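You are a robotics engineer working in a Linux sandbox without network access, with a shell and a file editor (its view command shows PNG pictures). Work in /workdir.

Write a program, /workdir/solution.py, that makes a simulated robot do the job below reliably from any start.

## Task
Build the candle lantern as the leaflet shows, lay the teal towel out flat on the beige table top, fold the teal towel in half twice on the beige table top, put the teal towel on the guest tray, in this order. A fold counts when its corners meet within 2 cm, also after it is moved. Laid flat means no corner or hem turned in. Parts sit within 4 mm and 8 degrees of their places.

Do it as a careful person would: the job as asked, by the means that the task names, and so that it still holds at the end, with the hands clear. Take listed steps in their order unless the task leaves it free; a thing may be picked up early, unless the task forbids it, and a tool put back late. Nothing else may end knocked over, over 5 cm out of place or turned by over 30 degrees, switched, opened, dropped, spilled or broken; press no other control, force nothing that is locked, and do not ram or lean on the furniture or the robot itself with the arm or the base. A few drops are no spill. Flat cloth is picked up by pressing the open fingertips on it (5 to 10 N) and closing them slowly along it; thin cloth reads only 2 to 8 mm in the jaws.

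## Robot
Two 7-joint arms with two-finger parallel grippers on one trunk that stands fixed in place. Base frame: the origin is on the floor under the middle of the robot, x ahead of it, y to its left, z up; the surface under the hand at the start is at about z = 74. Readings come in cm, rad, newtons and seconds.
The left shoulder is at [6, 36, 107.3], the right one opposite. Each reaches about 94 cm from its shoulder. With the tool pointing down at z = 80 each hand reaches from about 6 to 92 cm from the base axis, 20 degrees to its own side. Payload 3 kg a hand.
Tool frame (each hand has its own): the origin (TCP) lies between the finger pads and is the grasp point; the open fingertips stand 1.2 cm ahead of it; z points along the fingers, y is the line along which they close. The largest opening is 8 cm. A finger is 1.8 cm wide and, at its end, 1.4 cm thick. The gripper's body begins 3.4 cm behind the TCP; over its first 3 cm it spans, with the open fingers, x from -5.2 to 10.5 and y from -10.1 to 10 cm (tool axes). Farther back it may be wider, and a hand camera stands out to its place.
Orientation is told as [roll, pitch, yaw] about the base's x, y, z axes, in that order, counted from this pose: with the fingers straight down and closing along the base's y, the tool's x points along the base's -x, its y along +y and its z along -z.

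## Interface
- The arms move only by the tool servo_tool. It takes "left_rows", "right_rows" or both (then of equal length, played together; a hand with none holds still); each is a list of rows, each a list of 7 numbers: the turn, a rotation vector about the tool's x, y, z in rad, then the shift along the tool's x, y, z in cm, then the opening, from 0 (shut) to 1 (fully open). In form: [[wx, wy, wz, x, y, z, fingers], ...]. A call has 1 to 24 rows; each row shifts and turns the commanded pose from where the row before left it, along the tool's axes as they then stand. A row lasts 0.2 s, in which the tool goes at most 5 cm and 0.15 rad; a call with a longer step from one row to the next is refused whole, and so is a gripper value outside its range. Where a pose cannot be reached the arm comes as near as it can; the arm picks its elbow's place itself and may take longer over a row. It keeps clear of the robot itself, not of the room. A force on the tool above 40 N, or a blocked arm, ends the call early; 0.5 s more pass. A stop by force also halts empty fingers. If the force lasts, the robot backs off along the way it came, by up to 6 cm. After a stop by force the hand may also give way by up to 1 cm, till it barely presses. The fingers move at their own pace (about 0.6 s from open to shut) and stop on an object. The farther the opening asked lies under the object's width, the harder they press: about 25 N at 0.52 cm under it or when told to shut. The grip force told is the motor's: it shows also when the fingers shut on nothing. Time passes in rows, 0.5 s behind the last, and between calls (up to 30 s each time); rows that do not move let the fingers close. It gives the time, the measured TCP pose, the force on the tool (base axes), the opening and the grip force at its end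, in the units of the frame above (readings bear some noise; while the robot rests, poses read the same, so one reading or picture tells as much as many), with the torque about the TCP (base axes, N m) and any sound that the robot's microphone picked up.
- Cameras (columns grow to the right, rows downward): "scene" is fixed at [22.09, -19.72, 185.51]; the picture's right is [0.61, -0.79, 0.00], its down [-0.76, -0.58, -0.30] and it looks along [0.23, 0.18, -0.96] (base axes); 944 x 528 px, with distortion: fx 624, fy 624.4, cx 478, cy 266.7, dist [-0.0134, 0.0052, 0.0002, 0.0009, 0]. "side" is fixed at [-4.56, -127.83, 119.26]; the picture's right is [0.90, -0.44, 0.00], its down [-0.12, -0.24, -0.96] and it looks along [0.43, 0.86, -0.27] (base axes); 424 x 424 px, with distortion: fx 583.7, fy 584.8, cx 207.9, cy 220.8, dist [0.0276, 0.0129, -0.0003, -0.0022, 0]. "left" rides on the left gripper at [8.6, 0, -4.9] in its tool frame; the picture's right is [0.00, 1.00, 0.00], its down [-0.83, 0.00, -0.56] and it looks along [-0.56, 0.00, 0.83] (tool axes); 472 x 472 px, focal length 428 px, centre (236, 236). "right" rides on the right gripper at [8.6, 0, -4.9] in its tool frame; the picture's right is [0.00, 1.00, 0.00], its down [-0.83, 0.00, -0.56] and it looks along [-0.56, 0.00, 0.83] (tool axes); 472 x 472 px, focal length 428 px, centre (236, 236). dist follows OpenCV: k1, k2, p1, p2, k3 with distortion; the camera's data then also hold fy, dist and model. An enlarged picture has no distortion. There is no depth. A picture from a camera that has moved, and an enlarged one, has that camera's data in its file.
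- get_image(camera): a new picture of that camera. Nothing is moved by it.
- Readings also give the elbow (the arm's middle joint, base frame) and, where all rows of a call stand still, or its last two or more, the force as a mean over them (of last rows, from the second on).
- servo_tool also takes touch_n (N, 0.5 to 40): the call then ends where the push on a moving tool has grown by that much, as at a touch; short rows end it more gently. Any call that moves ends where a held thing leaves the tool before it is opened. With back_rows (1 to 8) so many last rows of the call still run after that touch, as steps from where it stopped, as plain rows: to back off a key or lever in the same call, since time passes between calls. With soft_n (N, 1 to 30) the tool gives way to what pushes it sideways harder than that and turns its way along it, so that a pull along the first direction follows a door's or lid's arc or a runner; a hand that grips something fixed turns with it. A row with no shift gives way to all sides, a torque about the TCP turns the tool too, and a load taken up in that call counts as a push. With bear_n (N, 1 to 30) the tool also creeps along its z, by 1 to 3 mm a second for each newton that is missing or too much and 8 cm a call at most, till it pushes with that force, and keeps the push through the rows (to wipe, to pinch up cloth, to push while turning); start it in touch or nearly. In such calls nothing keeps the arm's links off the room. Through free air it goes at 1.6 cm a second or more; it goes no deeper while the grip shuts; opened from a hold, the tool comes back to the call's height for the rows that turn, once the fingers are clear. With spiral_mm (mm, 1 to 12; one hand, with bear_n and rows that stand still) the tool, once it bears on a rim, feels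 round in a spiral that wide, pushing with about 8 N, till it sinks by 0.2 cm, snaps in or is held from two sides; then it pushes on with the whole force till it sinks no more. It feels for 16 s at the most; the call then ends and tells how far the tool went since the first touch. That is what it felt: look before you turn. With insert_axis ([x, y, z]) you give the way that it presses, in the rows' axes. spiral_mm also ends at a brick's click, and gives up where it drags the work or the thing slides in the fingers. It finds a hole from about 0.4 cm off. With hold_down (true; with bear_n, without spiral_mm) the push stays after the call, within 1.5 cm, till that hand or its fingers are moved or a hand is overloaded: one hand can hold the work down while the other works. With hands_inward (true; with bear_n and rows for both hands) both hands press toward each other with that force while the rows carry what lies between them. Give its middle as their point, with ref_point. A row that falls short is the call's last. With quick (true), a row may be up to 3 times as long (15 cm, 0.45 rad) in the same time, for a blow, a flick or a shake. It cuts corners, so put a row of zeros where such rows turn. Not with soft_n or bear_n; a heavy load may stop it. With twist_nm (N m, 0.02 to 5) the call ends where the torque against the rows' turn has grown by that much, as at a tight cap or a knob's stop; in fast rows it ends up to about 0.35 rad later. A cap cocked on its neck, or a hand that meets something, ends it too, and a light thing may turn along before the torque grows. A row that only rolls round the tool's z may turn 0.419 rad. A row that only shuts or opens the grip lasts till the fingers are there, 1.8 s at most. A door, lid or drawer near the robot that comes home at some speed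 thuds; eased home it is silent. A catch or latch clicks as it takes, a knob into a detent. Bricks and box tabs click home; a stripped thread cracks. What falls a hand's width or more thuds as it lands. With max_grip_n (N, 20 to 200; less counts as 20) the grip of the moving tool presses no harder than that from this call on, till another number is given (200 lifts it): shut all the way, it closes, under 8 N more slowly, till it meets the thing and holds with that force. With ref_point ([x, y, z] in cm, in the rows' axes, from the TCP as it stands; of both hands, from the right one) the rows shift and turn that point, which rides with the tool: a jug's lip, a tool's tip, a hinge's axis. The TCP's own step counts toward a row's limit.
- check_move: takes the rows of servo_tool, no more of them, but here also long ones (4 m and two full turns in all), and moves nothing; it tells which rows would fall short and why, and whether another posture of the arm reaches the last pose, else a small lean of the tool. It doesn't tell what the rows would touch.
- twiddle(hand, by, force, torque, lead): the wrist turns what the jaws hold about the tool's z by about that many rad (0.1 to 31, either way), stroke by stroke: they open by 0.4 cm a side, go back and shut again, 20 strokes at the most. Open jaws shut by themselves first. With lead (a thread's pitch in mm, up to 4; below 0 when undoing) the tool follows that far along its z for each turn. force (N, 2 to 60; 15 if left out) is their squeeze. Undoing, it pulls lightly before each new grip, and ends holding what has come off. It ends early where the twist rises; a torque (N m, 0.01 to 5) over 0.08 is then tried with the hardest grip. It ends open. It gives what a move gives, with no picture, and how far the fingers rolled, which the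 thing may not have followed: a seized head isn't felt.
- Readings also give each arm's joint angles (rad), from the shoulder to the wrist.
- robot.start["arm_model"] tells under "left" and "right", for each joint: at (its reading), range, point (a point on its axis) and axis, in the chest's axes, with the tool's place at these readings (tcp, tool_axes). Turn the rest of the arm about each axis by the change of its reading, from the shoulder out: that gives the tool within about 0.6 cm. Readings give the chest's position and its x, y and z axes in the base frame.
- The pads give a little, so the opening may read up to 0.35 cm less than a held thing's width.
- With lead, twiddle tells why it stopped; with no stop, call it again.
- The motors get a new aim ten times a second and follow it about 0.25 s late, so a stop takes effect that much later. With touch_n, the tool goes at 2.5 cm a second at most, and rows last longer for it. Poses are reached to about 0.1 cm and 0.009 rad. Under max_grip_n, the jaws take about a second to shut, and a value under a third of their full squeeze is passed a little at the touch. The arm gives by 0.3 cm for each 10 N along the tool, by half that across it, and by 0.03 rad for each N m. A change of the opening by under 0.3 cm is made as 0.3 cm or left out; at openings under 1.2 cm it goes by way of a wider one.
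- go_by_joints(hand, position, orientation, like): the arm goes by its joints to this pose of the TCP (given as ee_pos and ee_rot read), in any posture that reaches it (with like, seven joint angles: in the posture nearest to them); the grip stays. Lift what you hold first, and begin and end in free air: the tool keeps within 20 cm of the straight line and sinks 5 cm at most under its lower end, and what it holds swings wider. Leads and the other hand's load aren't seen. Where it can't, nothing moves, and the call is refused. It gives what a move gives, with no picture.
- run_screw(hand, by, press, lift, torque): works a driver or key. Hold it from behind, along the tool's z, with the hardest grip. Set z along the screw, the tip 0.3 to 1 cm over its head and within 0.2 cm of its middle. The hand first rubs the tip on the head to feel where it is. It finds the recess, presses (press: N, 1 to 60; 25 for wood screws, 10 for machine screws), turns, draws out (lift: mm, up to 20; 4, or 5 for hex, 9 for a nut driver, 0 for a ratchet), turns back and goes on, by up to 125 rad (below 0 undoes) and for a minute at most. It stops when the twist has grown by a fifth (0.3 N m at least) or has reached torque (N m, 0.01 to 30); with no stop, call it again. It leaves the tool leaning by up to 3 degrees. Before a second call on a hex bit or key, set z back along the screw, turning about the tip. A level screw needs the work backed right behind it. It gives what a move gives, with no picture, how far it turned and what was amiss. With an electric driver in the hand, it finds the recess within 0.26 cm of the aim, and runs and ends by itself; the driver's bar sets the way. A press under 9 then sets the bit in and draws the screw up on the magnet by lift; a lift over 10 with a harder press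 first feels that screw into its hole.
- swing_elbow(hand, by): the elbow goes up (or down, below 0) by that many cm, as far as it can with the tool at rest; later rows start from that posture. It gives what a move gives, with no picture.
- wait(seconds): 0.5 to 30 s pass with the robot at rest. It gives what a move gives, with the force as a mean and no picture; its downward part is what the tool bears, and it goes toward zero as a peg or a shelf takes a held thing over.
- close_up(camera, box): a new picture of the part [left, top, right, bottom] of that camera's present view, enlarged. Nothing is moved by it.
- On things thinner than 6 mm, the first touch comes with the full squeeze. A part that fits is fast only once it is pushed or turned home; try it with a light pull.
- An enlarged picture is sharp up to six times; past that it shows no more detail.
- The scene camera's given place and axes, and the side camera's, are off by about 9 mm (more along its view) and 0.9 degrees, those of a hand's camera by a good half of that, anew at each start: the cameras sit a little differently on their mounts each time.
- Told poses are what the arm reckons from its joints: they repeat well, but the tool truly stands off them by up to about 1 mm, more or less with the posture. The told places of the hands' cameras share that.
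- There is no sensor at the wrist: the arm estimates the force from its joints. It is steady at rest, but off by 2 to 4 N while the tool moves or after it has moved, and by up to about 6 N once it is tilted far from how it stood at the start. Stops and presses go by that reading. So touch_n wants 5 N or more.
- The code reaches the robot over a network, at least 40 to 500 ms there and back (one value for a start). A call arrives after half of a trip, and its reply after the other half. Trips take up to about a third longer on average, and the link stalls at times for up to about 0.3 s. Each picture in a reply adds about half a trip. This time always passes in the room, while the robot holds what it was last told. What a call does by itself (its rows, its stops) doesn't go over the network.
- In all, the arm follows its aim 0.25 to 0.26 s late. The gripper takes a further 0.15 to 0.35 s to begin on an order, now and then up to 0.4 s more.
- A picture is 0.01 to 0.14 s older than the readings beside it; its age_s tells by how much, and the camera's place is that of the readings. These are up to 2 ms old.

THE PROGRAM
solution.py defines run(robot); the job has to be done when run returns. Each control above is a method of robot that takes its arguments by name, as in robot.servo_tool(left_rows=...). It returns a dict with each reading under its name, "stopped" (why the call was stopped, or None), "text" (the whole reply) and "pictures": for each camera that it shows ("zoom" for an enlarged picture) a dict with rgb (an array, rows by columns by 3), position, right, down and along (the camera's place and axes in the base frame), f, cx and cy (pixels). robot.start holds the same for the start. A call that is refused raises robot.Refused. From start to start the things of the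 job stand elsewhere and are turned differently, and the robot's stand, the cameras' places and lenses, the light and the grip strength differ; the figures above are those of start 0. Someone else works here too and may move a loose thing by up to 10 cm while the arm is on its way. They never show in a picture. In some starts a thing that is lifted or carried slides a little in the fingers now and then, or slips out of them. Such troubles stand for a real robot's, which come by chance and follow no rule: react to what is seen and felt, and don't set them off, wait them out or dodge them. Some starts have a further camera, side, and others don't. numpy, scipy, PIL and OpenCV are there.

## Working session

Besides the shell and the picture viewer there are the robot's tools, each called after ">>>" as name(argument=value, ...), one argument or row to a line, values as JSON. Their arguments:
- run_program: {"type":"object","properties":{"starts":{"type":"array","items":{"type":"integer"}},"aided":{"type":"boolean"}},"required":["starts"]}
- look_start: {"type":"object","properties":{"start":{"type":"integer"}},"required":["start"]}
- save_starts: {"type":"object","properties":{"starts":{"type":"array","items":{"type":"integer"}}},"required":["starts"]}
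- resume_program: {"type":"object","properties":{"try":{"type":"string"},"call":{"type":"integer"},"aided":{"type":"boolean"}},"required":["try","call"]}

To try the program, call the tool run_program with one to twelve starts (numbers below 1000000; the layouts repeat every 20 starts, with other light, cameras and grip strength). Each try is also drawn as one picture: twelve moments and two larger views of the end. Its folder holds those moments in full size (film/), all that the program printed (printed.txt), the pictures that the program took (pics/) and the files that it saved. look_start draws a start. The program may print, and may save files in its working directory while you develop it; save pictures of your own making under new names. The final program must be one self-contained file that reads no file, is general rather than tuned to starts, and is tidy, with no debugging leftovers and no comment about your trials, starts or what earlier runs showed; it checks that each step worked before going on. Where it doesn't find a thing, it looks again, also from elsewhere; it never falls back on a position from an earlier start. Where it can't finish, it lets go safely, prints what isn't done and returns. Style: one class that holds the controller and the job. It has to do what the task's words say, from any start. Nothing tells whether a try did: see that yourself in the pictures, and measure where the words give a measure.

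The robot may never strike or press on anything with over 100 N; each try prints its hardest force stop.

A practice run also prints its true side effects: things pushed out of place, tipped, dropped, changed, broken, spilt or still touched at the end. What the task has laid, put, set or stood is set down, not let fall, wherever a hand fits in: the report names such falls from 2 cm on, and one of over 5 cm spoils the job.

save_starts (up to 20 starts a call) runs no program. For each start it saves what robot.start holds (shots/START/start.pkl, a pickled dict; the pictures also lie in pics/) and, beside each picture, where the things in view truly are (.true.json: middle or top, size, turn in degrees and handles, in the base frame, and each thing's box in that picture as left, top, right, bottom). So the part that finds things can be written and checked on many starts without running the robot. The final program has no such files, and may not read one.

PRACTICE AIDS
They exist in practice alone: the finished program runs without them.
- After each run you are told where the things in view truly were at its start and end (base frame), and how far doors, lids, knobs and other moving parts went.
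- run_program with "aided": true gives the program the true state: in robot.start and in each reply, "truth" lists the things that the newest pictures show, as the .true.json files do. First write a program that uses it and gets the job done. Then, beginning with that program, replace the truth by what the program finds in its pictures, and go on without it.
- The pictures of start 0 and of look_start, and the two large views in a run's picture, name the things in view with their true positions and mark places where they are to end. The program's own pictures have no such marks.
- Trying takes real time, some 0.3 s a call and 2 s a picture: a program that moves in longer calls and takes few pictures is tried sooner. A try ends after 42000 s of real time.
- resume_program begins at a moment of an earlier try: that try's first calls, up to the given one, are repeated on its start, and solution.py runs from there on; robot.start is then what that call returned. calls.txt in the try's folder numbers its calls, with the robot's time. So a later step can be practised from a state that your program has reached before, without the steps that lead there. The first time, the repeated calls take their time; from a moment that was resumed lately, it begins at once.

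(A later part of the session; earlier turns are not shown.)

View /workdir/v/a.png

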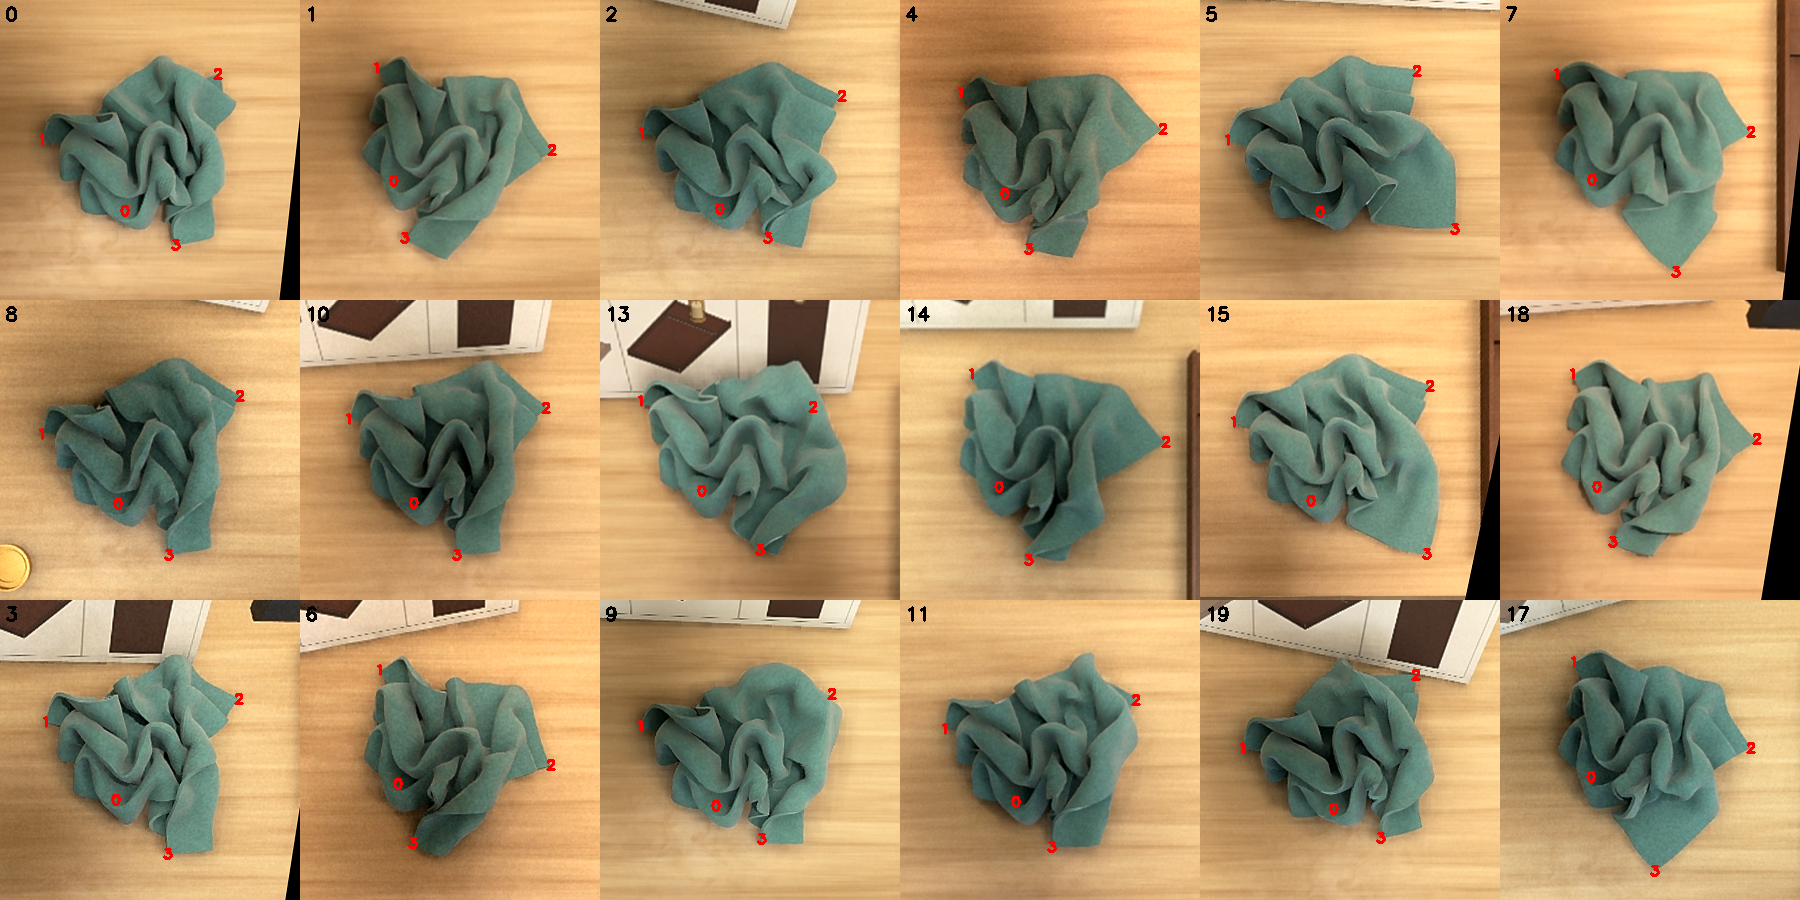

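```bash
cd /workdir; ls; wc -l src/main.py dev/*.py
```

```text
dev
lab
off
pics
runs
shots
solution.py
src
start0
tools
v
  1135 src/main.py
    27 dev/b1.py
    66 dev/base.py
   199 dev/cloth.py
    15 dev/e1.py
    65 dev/e10.py
    65 dev/e11.py
    68 dev/e12.py
    17 dev/e2.py
    33 dev/e3.py
    19 dev/e4.py
    33 dev/e5.py
    16 dev/e6.py
    58 dev/e7.py
    63 dev/e8.py
    53 dev/e9.py
     8 dev/fk.py
   103 dev/lant.py
     6 dev/runner.py
    90 dev/spy.py
     1 dev/stamp.py
     2 dev/x1.py
    29 dev/x10.py
    24 dev/x11.py
    55 dev/x12.py
    29 dev/x13.py
    45 dev/x14.py
    48 dev/x15.py
    27 dev/x16.py
    22 dev/x17.py
    11 dev/x2.py
    44 dev/x3.py
    21 dev/x4.py
    31 dev/x5.py
    63 dev/x6.py
    20 dev/x7.py
    24 dev/x8.py
    38 dev/x9.py
  2673 total
```

```bash
cd /workdir; sed -n 1,420p src/main.py
```

```text
"""Builds the candle lantern, lays the teal towel flat, folds it twice and puts it on the guest tray.

Lengths are in cm and angles in rad, in the robot's base frame. Things are found with the two hand
cameras. A step that goes wrong raises RuntimeError; the job then looks again and repeats the step.
"""
import itertools
import math
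from types import SimpleNamespace as Record

import cv2
import numpy as np
from scipy import ndimage
from scipy.optimize import least_squares
from scipy.spatial.transform import Rotation

HANDS = ("left", "right")
SIDE = {"left": 1, "right": -1}
OTHER = {"left": "right", "right": "left"}
OPEN = 8.0
TABLE = 74.0
CELL = 0.2                                      # grid of the maps of the table
GRID_X, GRID_Y = np.arange(14, 104, CELL), np.arange(-76, 76, CELL)

# In the leaflet's order. Heights count from the part's foot, but seat and lip (the highest thing
# that the foot must pass on its way in) count from the table.
PARTS = {
    "cup": Record(radii=(2.9, 2.65), height=2.2, grip=2.3, seat=0.6, lip=1.6),
    "candle": Record(radii=(1.85,), height=5.2, grip=4.2, seat=1.0, lip=2.8),
    "chimney": Record(radii=(2.6, 2.37), height=8.4, grip=6.6, seat=0.95, lip=6.5),
}
POCKET = Record(radii=(2.975,), height=1.55)
TRAY = Record(length=35.0, width=22.0, height=2.2, floor=0.6, pocket=13.5, bay=-3.5, bay_size=(26.5, 20.6))
LEAFLET = Record(width=42.0, height=26.5, depth=19.3, lean=0.49)
TOWEL = Record(length=44.6, width=29.5, thick=0.55)
TUNE = Record(psi=-0.15, near=0.5, far=0.5, margin=4.6, end=5.0, apex=10.4, gape=5.5, scoop=1, free=2.4)


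def vec(*values):
    return np.array(values, float)


def unit(v):
    return v / (np.linalg.norm(v) + 1e-9)


def across(v):
    return vec(-v[1], v[0])


def heading(v):
    return math.atan2(v[1], v[0])


def wrap(angle):
    return (angle + math.pi) % (2 * math.pi) - math.pi


def above(xy, height):
    return vec(xy[0], xy[1], TABLE + height)


def attitude(yaw=0.0, pitch=0.0, roll=0.0):
    """The tool's axes, as columns, for an orientation as the robot tells it."""
    return Rotation.from_euler("xyz", [roll, pitch, yaw]).as_matrix() @ np.diag([-1.0, 1.0, -1.0])


def tilted(axes, way, angle):
    """The axes turned so that the wrist leans by that angle toward a level direction."""
    return Rotation.from_rotvec(angle * vec(*across(way), 0)).as_matrix() @ axes


def on_tips(point, axes, opening=None):
    """The pose that has the middle of the fingertips at a point."""
    return point - 1.2 * axes[:, 2], axes, opening


def yaw_of(axes):
    return wrap(heading(axes[:, 1]) - math.pi / 2)


def lattice(*ranges):
    return np.stack(np.meshgrid(*ranges, indexing="ij"), -1).reshape(-1, len(ranges))


def largest(mask):
    labels, count = ndimage.label(mask)
    return labels == 1 + np.argmax(np.bincount(labels.ravel())[1:]) if count else mask


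def cells(mask):
    return np.argwhere(mask) * CELL + (GRID_X[0], GRID_Y[0])


def rectangle(points):
    """The smallest rectangle round the points: its middle, length, width and long axis."""
    middle, (length, width), angle = cv2.minAreaRect(points.astype(np.float32))
    axis = vec(math.cos(math.radians(angle)), math.sin(math.radians(angle)))
    if length < width:
        length, width, axis = width, length, across(axis)
    return Record(middle=vec(*middle), length=length + CELL, width=width + CELL, axis=axis)


# Points on the gripper's body, camera and wrist, in tool axes.
HULL = np.vstack([
    lattice(np.linspace(-5.2, 4, 5), np.linspace(-10.2, 10.2, 9), [-3.4, -7, -11]),
    lattice(np.linspace(6, 11, 3), [-3.5, 0, 3.5], [-3.4, -7, -11]),
    lattice([-7, 0, 7], [-7, 0, 7], [-16, -22, -28]),
])


class Job:
    def __init__(self, robot):
        self.robot = robot
        self.state = {}
        self.pose = {}
        self.opening = dict.fromkeys(HANDS, OPEN)
        self.mount = {hand: np.zeros(6) for hand in HANDS}    # how far each camera sits off its told place
        self.wood = {}                                        # the table's colour in each camera
        self.places = {}                                      # where the foot of each lantern part is
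        self.last_seen = {}
        self.held = dict.fromkeys(HANDS)
        self.tray = self.pocket = self.leaflet = self.heap = None
        self.near = self.wall = None                          # the table's near and left edges
        self.note(robot.start)

    # ------------------------------------------------------------------ moving

    def note(self, reply):
        self.state.update(reply)
        for hand in HANDS:
            roll, pitch, yaw = self.state[hand + "_ee_rot"]
            self.pose[hand] = (vec(*self.state[hand + "_ee_pos"]), attitude(yaw, pitch, roll))

    def at(self, hand):
        return self.pose[hand][0]

    def gap(self, hand):
        return self.state[hand + "_finger_gap"]

    def play(self, steps, **options):
        """Plays each hand's list of (position, axes, opening), a row each; returns why it stopped."""
        count = len(next(iter(steps.values())))
        before = dict(self.pose)
        for first in range(0, count, 24):
            rows = {}
            for hand, poses in steps.items():
                rows[hand + "_rows"] = []
                for position, axes, opening in poses[first:first + 24]:
                    old_position, old_axes = before[hand]
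                    turn = Rotation.from_matrix(old_axes.T @ axes).as_rotvec()
                    shift = old_axes.T @ (position - old_position)
                    rows[hand + "_rows"].append([*turn.tolist(), *shift.tolist(), float(opening / OPEN)])
                    before[hand], self.opening[hand] = (position, axes), opening
            reply = self.robot.servo_tool(**rows, **options)
            self.note(reply)
            if reply["stopped"]:
                return reply["stopped"]
        return None

    def move(self, paths, speed=4.6, **options):
        """Takes each hand through its waypoints (position, axes, opening); what is left out stays.

        speed is in cm a row. With touch_n it returns whether the hand touched something.
        """
        if "left" in paths and self.wall and self.state["left_elbow"][1] > max(39, self.wall - 15):
            self.raise_elbow()
        keys = [{hand: (*self.pose[hand], self.opening[hand]) for hand in paths}]
        for index in range(max(map(len, paths.values()))):
            key = {}
            for hand, path in paths.items():
                given = path[index] if index < len(path) else ()
                key[hand] = tuple(old if new is None else new
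                                  for old, new in itertools.zip_longest(keys[-1][hand], given))
            keys.append(key)
        spans = [max(max(np.linalg.norm(b[hand][0] - a[hand][0]) / speed,
                         Rotation.from_matrix(a[hand][1].T @ b[hand][1]).magnitude() / 0.14, 1e-3)
                     for hand in paths) for a, b in zip(keys, keys[1:])]
        marks = np.r_[0, np.cumsum(spans)]
        weights = np.ones(math.ceil(marks[-1] + 1))
        weights[[0, -1]] = 0.5
        steps = {hand: [] for hand in paths}
        for mark in np.cumsum(weights) / weights.sum() * marks[-1]:
            index = int(np.clip(np.searchsorted(marks, mark) - 1, 0, len(spans) - 1))
            share = (mark - marks[index]) / spans[index]
            for hand in paths:
                (start, axes, _), (end, end_axes, opening) = keys[index][hand], keys[index + 1][hand]
                turn = Rotation.from_rotvec(Rotation.from_matrix(axes.T @ end_axes).as_rotvec() * share)
                steps[hand].append((start + (end - start) * share, axes @ turn.as_matrix(), opening))
        stopped = self.play(steps, **options)
        if stopped and "as was asked" not in stopped:
            raise RuntimeError(stopped)
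        return bool(stopped)

    def raise_elbow(self):
        """Brings the left elbow back over its shoulder, away from the wall."""
        try:
            self.note(self.robot.swing_elbow(hand="left", by=15))
        except self.robot.Refused:
            pass

    def rise(self, hands, by, speed=3.0):
        self.move({hand: [(self.at(hand) + (0, 0, by),)] for hand in hands}, speed)

    def travel(self, goals, height=20.0):
        """Takes each hand to its (position, axes, opening), going up before it goes across."""
        self.move({hand: [(above(self.at(hand), max(self.at(hand)[2] - TABLE, min(height, goal[0][2] - TABLE))),), goal]
                   for hand, goal in goals.items()})

    def fingers(self, hands, openings, **options):
        return self.play({hand: [(*self.pose[hand], opening) for opening in openings] for hand in hands}, **options)

    def park(self, hand):
        """Lifts a hand out of the way and gives its arm a plain posture, the elbow over the shoulder."""
        home = vec(58, min(self.wall - 15, 42) if hand == "left" else -38, TABLE + 44)
        if hand == "left" and self.at(hand)[0] < 46:
            self.travel({hand: (vec(54, self.at(hand)[1] + 4, max(self.at(hand)[2], TABLE + 18)),)}, 13)
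        if np.linalg.norm(self.at(hand) - home) > 2:
            self.travel({hand: (home, attitude(), OPEN)})
        if abs(self.state[hand + "_joint angles"][2]) > 0.3:
            swing = -SIDE[hand] * heading(home[:2] - (6, 36 * SIDE[hand]))
            try:
                self.note(self.robot.go_by_joints(hand=hand, position=home.tolist(), orientation=[0, 0, 0],
                                                  like=[swing, -0.1, 0, 2.1, 0, 1.1, swing]))
            except self.robot.Refused:
                pass

    @staticmethod
    def strain(hand, position, axes):
        """How far a pose lies outside what the arm reaches with ease; 0 inside."""
        shoulder, forward = vec(6, 36 * SIDE[hand], 107.3), axes[:, 2]
        arm = position - 20.7 * forward - shoulder
        reach = np.linalg.norm(arm - 8.8 * unit(arm - (arm @ forward) * forward))
        roll = wrap(SIDE[hand] * (yaw_of(axes) - heading(arm)) + 0.8)
        return max(0, 23 - reach, reach - 70.5, -SIDE[hand] * position[1] - 23) + 10 * max(0, abs(roll) - 2.6)

    def room(self, position, axes, ignore=None):
        """The least distance between the gripper's body at a pose and the things round it."""
        points = position + HULL @ axes.T
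        xy, height = points[:, :2], points[:, 2] - TABLE
        gaps = [height + 0.5, self.wall - points[:, 1],
                np.maximum(np.linalg.norm(xy - self.pocket[:2], axis=1) - 4, height - 10)]
        for name, foot in self.places.items():
            if name != ignore:
                gaps.append(np.maximum(np.linalg.norm(xy - foot[:2], axis=1) - PARTS[name].radii[0] - 0.7,
                                       points[:, 2] - foot[2] - PARTS[name].height + 0.7))
        along, side = np.abs((xy - self.tray.middle) @ np.c_[self.tray.axis, across(self.tray.axis)]).T
        gaps.append(np.max([along - TRAY.length / 2, side - TRAY.width / 2, height - TRAY.height + 0.7], 0))
        depth, side = ((xy - self.leaflet.foot) @ np.c_[self.leaflet.back, across(self.leaflet.back)]).T
        gaps.append(np.max([np.abs(side) - LEAFLET.width / 2, depth - LEAFLET.depth, height - LEAFLET.height,
                            height * math.sin(LEAFLET.lean) - depth * math.cos(LEAFLET.lean)], 0))
        return np.min(gaps)

    def stance(self, hand, position, yaws, pitches=(0, 0.15, -0.15, 0.3, 0.45), ignore=None):
        """The best axes for working at a position; yaws maps each allowed yaw to what it costs."""
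        choices = []
        for (yaw, cost), pitch in itertools.product(yaws.items(), pitches):
            axes = attitude(yaw, pitch)
            cost += 2 * abs(pitch) + 2 * self.strain(hand, position, axes)
            cost += 2 * max(0, 2 - self.room(position, axes, ignore))
            choices.append(Record(cost=cost, axes=axes, yaw=yaw, pitch=pitch))
        return min(choices, key=lambda choice: choice.cost)

    @staticmethod
    def viewpoint(target, height, pitch, yaw=0.0):
        """The open hand's pose from which its camera, so high over a point, has that point in the middle."""
        axes = attitude(yaw, pitch)
        sight = axes @ (-0.561, 0, 0.828)
        return target + sight * height / sight[2] - axes @ (8.6, 0, -4.9), axes, OPEN

    def overlook(self, hand, spot, height, pitch):
        """A viewpoint over a spot on the table; a lower and more slanting one where the arm needs it."""
        poses = [self.viewpoint(above(spot, 0), height - 20 * less, pitch - less) for less in np.arange(0, 0.55, 0.1)]
        for position, _, _ in poses:
            position[1] = SIDE[hand] * max(SIDE[hand] * position[1], -14)
        return min(poses, key=lambda pose: self.strain(hand, pose[0] + (2, 0, 1), pose[1]))

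    # ------------------------------------------------------------------ seeing

    def look(self, hand):
        """A picture with its colour gradients, its colours relative to the wood, and where no finger is."""
        picture = self.robot.get_image(camera=hand)["pictures"][hand]
        rgb = picture["rgb"].astype(np.float32)
        red, green, blue = cv2.split(np.log(cv2.GaussianBlur(rgb, (0, 0), 0.9) + 8))
        tint = np.dstack([red - green, blue - green, green])
        if hand not in self.wood:
            self.wood[hand] = np.median(tint[(tint[..., 0] > 0.05) & (tint[..., 1] < -0.2)
                                             & (green >= np.median(green))], 0)
        smooth = np.log(cv2.GaussianBlur(rgb, (0, 0), 1.2) + 20)
        free = np.ones(green.shape, np.float32)
        slot = int(max(0, 18 * self.gap(hand) - 25))
        free[355:, :236 - slot] = free[355:, 236 + slot:] = 0
        return Record(hand=hand, picture=picture, tint=tint - self.wood[hand], free=free,
                      slopes=[cv2.Sobel(smooth, -1, dx, 1 - dx, scale=0.125) for dx in (1, 0)])

    def in_camera(self, view, points, mount=None):
        """Points of the base frame in the camera's own axes."""
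        mount = self.mount[view.hand] if mount is None else mount
        axes = np.array([view.picture[name] for name in ("right", "down", "along")], float)
        origin = view.picture["position"] + mount[:3] @ axes
        return (points - origin) @ (Rotation.from_rotvec(mount[3:]).as_matrix() @ axes).T

    def pixels(self, view, points):
        local = self.in_camera(view, points)
        centre = view.picture["cx"], view.picture["cy"]
        return (view.picture["f"] * local[..., :2] / np.maximum(local[..., 2:], 1) + centre).astype(np.float32)

    def chart(self, view, height):
        """A view as a map of the level plane at that height: three layers of colour, and where it saw."""
        pixels = self.pixels(view, lattice(GRID_X, GRID_Y, [TABLE + height])).reshape(len(GRID_X), -1, 2)
        seen = cv2.remap(view.free, pixels, None, cv2.INTER_LINEAR) > 0.99
        return *cv2.split(cv2.remap(view.tint, pixels, None, cv2.INTER_LINEAR)), seen

    def ring_scores(self, view, radii, centres, angles):
        """How clearly the view shows level circles of these radii round each centre, from 0 to 1."""
        spokes = np.c_[np.cos(angles), np.sin(angles), 0 * angles]
        ring = np.vstack([radius * spokes for radius in radii])
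        tangents = np.cross((0, 0, 0.02), ring)
        scores = []
        for batch in np.array_split(centres, 1 + len(centres) // 5000):
            pixels = self.pixels(view, batch[:, None] + ring)
            way = self.pixels(view, batch[:, None] + ring + tangents) - pixels
            way /= np.linalg.norm(way, axis=-1, keepdims=True) + 1e-9
            slope_u, slope_v = (cv2.remap(slope, pixels, None, cv2.INTER_LINEAR) for slope in view.slopes)
            edge = np.maximum(0, np.linalg.norm(slope_u * way[..., 1:] - slope_v * way[..., :1], axis=-1)
                              - np.linalg.norm(slope_u * way[..., :1] + slope_v * way[..., 1:], axis=-1))
            scores.append((edge / (edge + 0.025)).mean(1))
        return np.concatenate(scores)

    def fit_ring(self, view, radii, guess, span, depth=0.0, angles=np.linspace(0, 2 * math.pi, 48, endpoint=False)):
        """The centre of the best ring within span of a guess (and depth of its height), and its score."""
        step = 0.1
        for _ in range(3):
            centres = guess + lattice(*(np.arange(-round(s / step), round(s / step) + 1) * step
                                        for s in (span, span, depth)))
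            scores = self.ring_scores(view, radii, centres, angles)
            guess, span, depth, step = centres[scores.argmax()], step, min(depth, step), step / 3
        return guess, scores.max()

    def calibrate(self, hand, radii, centre, views):
        """Finds how the camera sits on its mount from views of one ring at a known height."""
        sightings = []
        for view in views:
            seen, score = self.fit_ring(view, radii, centre, 1.8, 1.0)
            if score > 0.4:
                sightings.append((view, self.in_camera(view, seen)))

        def misfit(unknowns):
            parts = [unknowns[:3] / 0.35, unknowns[3:6] / 0.006]
            for view, seen in sightings:
                local = self.in_camera(view, vec(*unknowns[6:], centre[2]), unknowns[:6])
                parts.append((local[:2] - seen[:2] * local[2] / seen[2]) / (0.01 + 0.001 * seen[2]))
                parts.append([(local[2] - seen[2]) / (0.05 + 0.0006 * seen[2] ** 2)])
            return np.concatenate(parts)

        if len(sightings) < 3:
            return False
        fit = least_squares(misfit, np.r_[np.zeros(6), centre[:2]], x_scale=[1, 1, 1, 0.02, 0.02, 0.02, 1, 1])
        if np.abs(fit.fun).max() > 5:
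            return False
        self.mount[hand] = fit.x[:6]
        return True

    def views_from(self, hand, poses):
        for pose in poses:
            self.travel({hand: pose})
            yield self.look(hand)

    def find_tray(self):
        """Finds the dark tray and the pocket at its far end; returns the view that showed them."""
        spots = [(55, -40), (50, -50), (62, -30), (48, -25), (66, -48)]
        if self.tray:
            spots.insert(0, self.tray.middle)
        for view in self.views_from("right", [self.overlook("right", spot, 55, 0.3) for spot in spots]):
            red, blue, light, seen = self.chart(view, TRAY.height)
            dark = ndimage.binary_closing(seen & (red + blue > 0.13) & (red > 0) & (light < -0.35), iterations=2)
            dark = largest(ndimage.binary_opening(ndimage.binary_fill_holes(dark), iterations=3))
            if not dark.any():
                continue
            tray = rectangle(cells(dark))
            if abs(tray.length - TRAY.length) < 2.5 and abs(tray.width - TRAY.width) < 2.5:
                tray.axis *= np.sign(tray.axis[0])
                self.tray = tray
                self.pocket = above(tray.middle + TRAY.pocket * tray.axis, POCKET.height)
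                return view
        raise RuntimeError("the tray was not found")

    def find_edges(self, views):
        """Finds the table's near and left edges, where the wood gives way to grey."""
        greys = []
        for view in views:
            red, blue, _, seen = self.chart(view, 0)
            greys.append(np.ma.masked_array(blue - red, ~seen))
        grey = np.ma.mean(np.ma.stack(greys), 0)

        def edge(band, axis, places, outward):
            profile = np.where(band.count(axis) > 25, np.ma.median(band, axis).filled(0), np.nan)
            shown = ~np.isnan(profile)
            wood = largest(ndimage.binary_closing(shown & (np.nan_to_num(profile) < 0.09), iterations=3))
            return outward * np.max(outward * places[wood])

        self.near = edge(grey[:, GRID_Y > self.tray.middle[1] + 15], 1, GRID_X, -1)
        self.wall = edge(grey[(GRID_X > self.near + 2) & (GRID_X < self.near + 32)], 0, GRID_Y, 1)

    def find_leaflet(self, views, least):
        """Finds the foot of the standing leaflet: a line with wood before it and paper behind it."""
        votes = 0
        for view in views:
            red, blue, _, seen = self.chart(view, 0)
            paper = (blue - red > 0.3) & (red + blue / 2 > -0.12)
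            votes = votes + seen * (1.0 * paper - (np.abs(blue - red) < 0.12))
        votes = np.sign(votes).astype(np.float32)[::2, ::2]
        offsets = lattice(*[np.arange(-65, 66) * 2 * CELL] * 2)
        best = (0, None, None)
        for angle in np.radians(np.arange(-30, 31, 1.5)):
            back = vec(math.cos(angle), math.sin(angle))
            depth, side = offsets @ back, np.abs(offsets @ across(back)) - LEAFLET.width / 2
            inside = (depth > 0) & (depth < 2) & (side < 0)
            kernel = (2.0 * inside - ((np.abs(depth) < 2) & (side < 3))).reshape(131, 131)
            scores = cv2.filter2D(votes, -1, kernel / np.abs(kernel).sum(), borderType=cv2.BORDER_CONSTANT)
            row, column = np.unravel_index(scores.argmax(), scores.shape)
```

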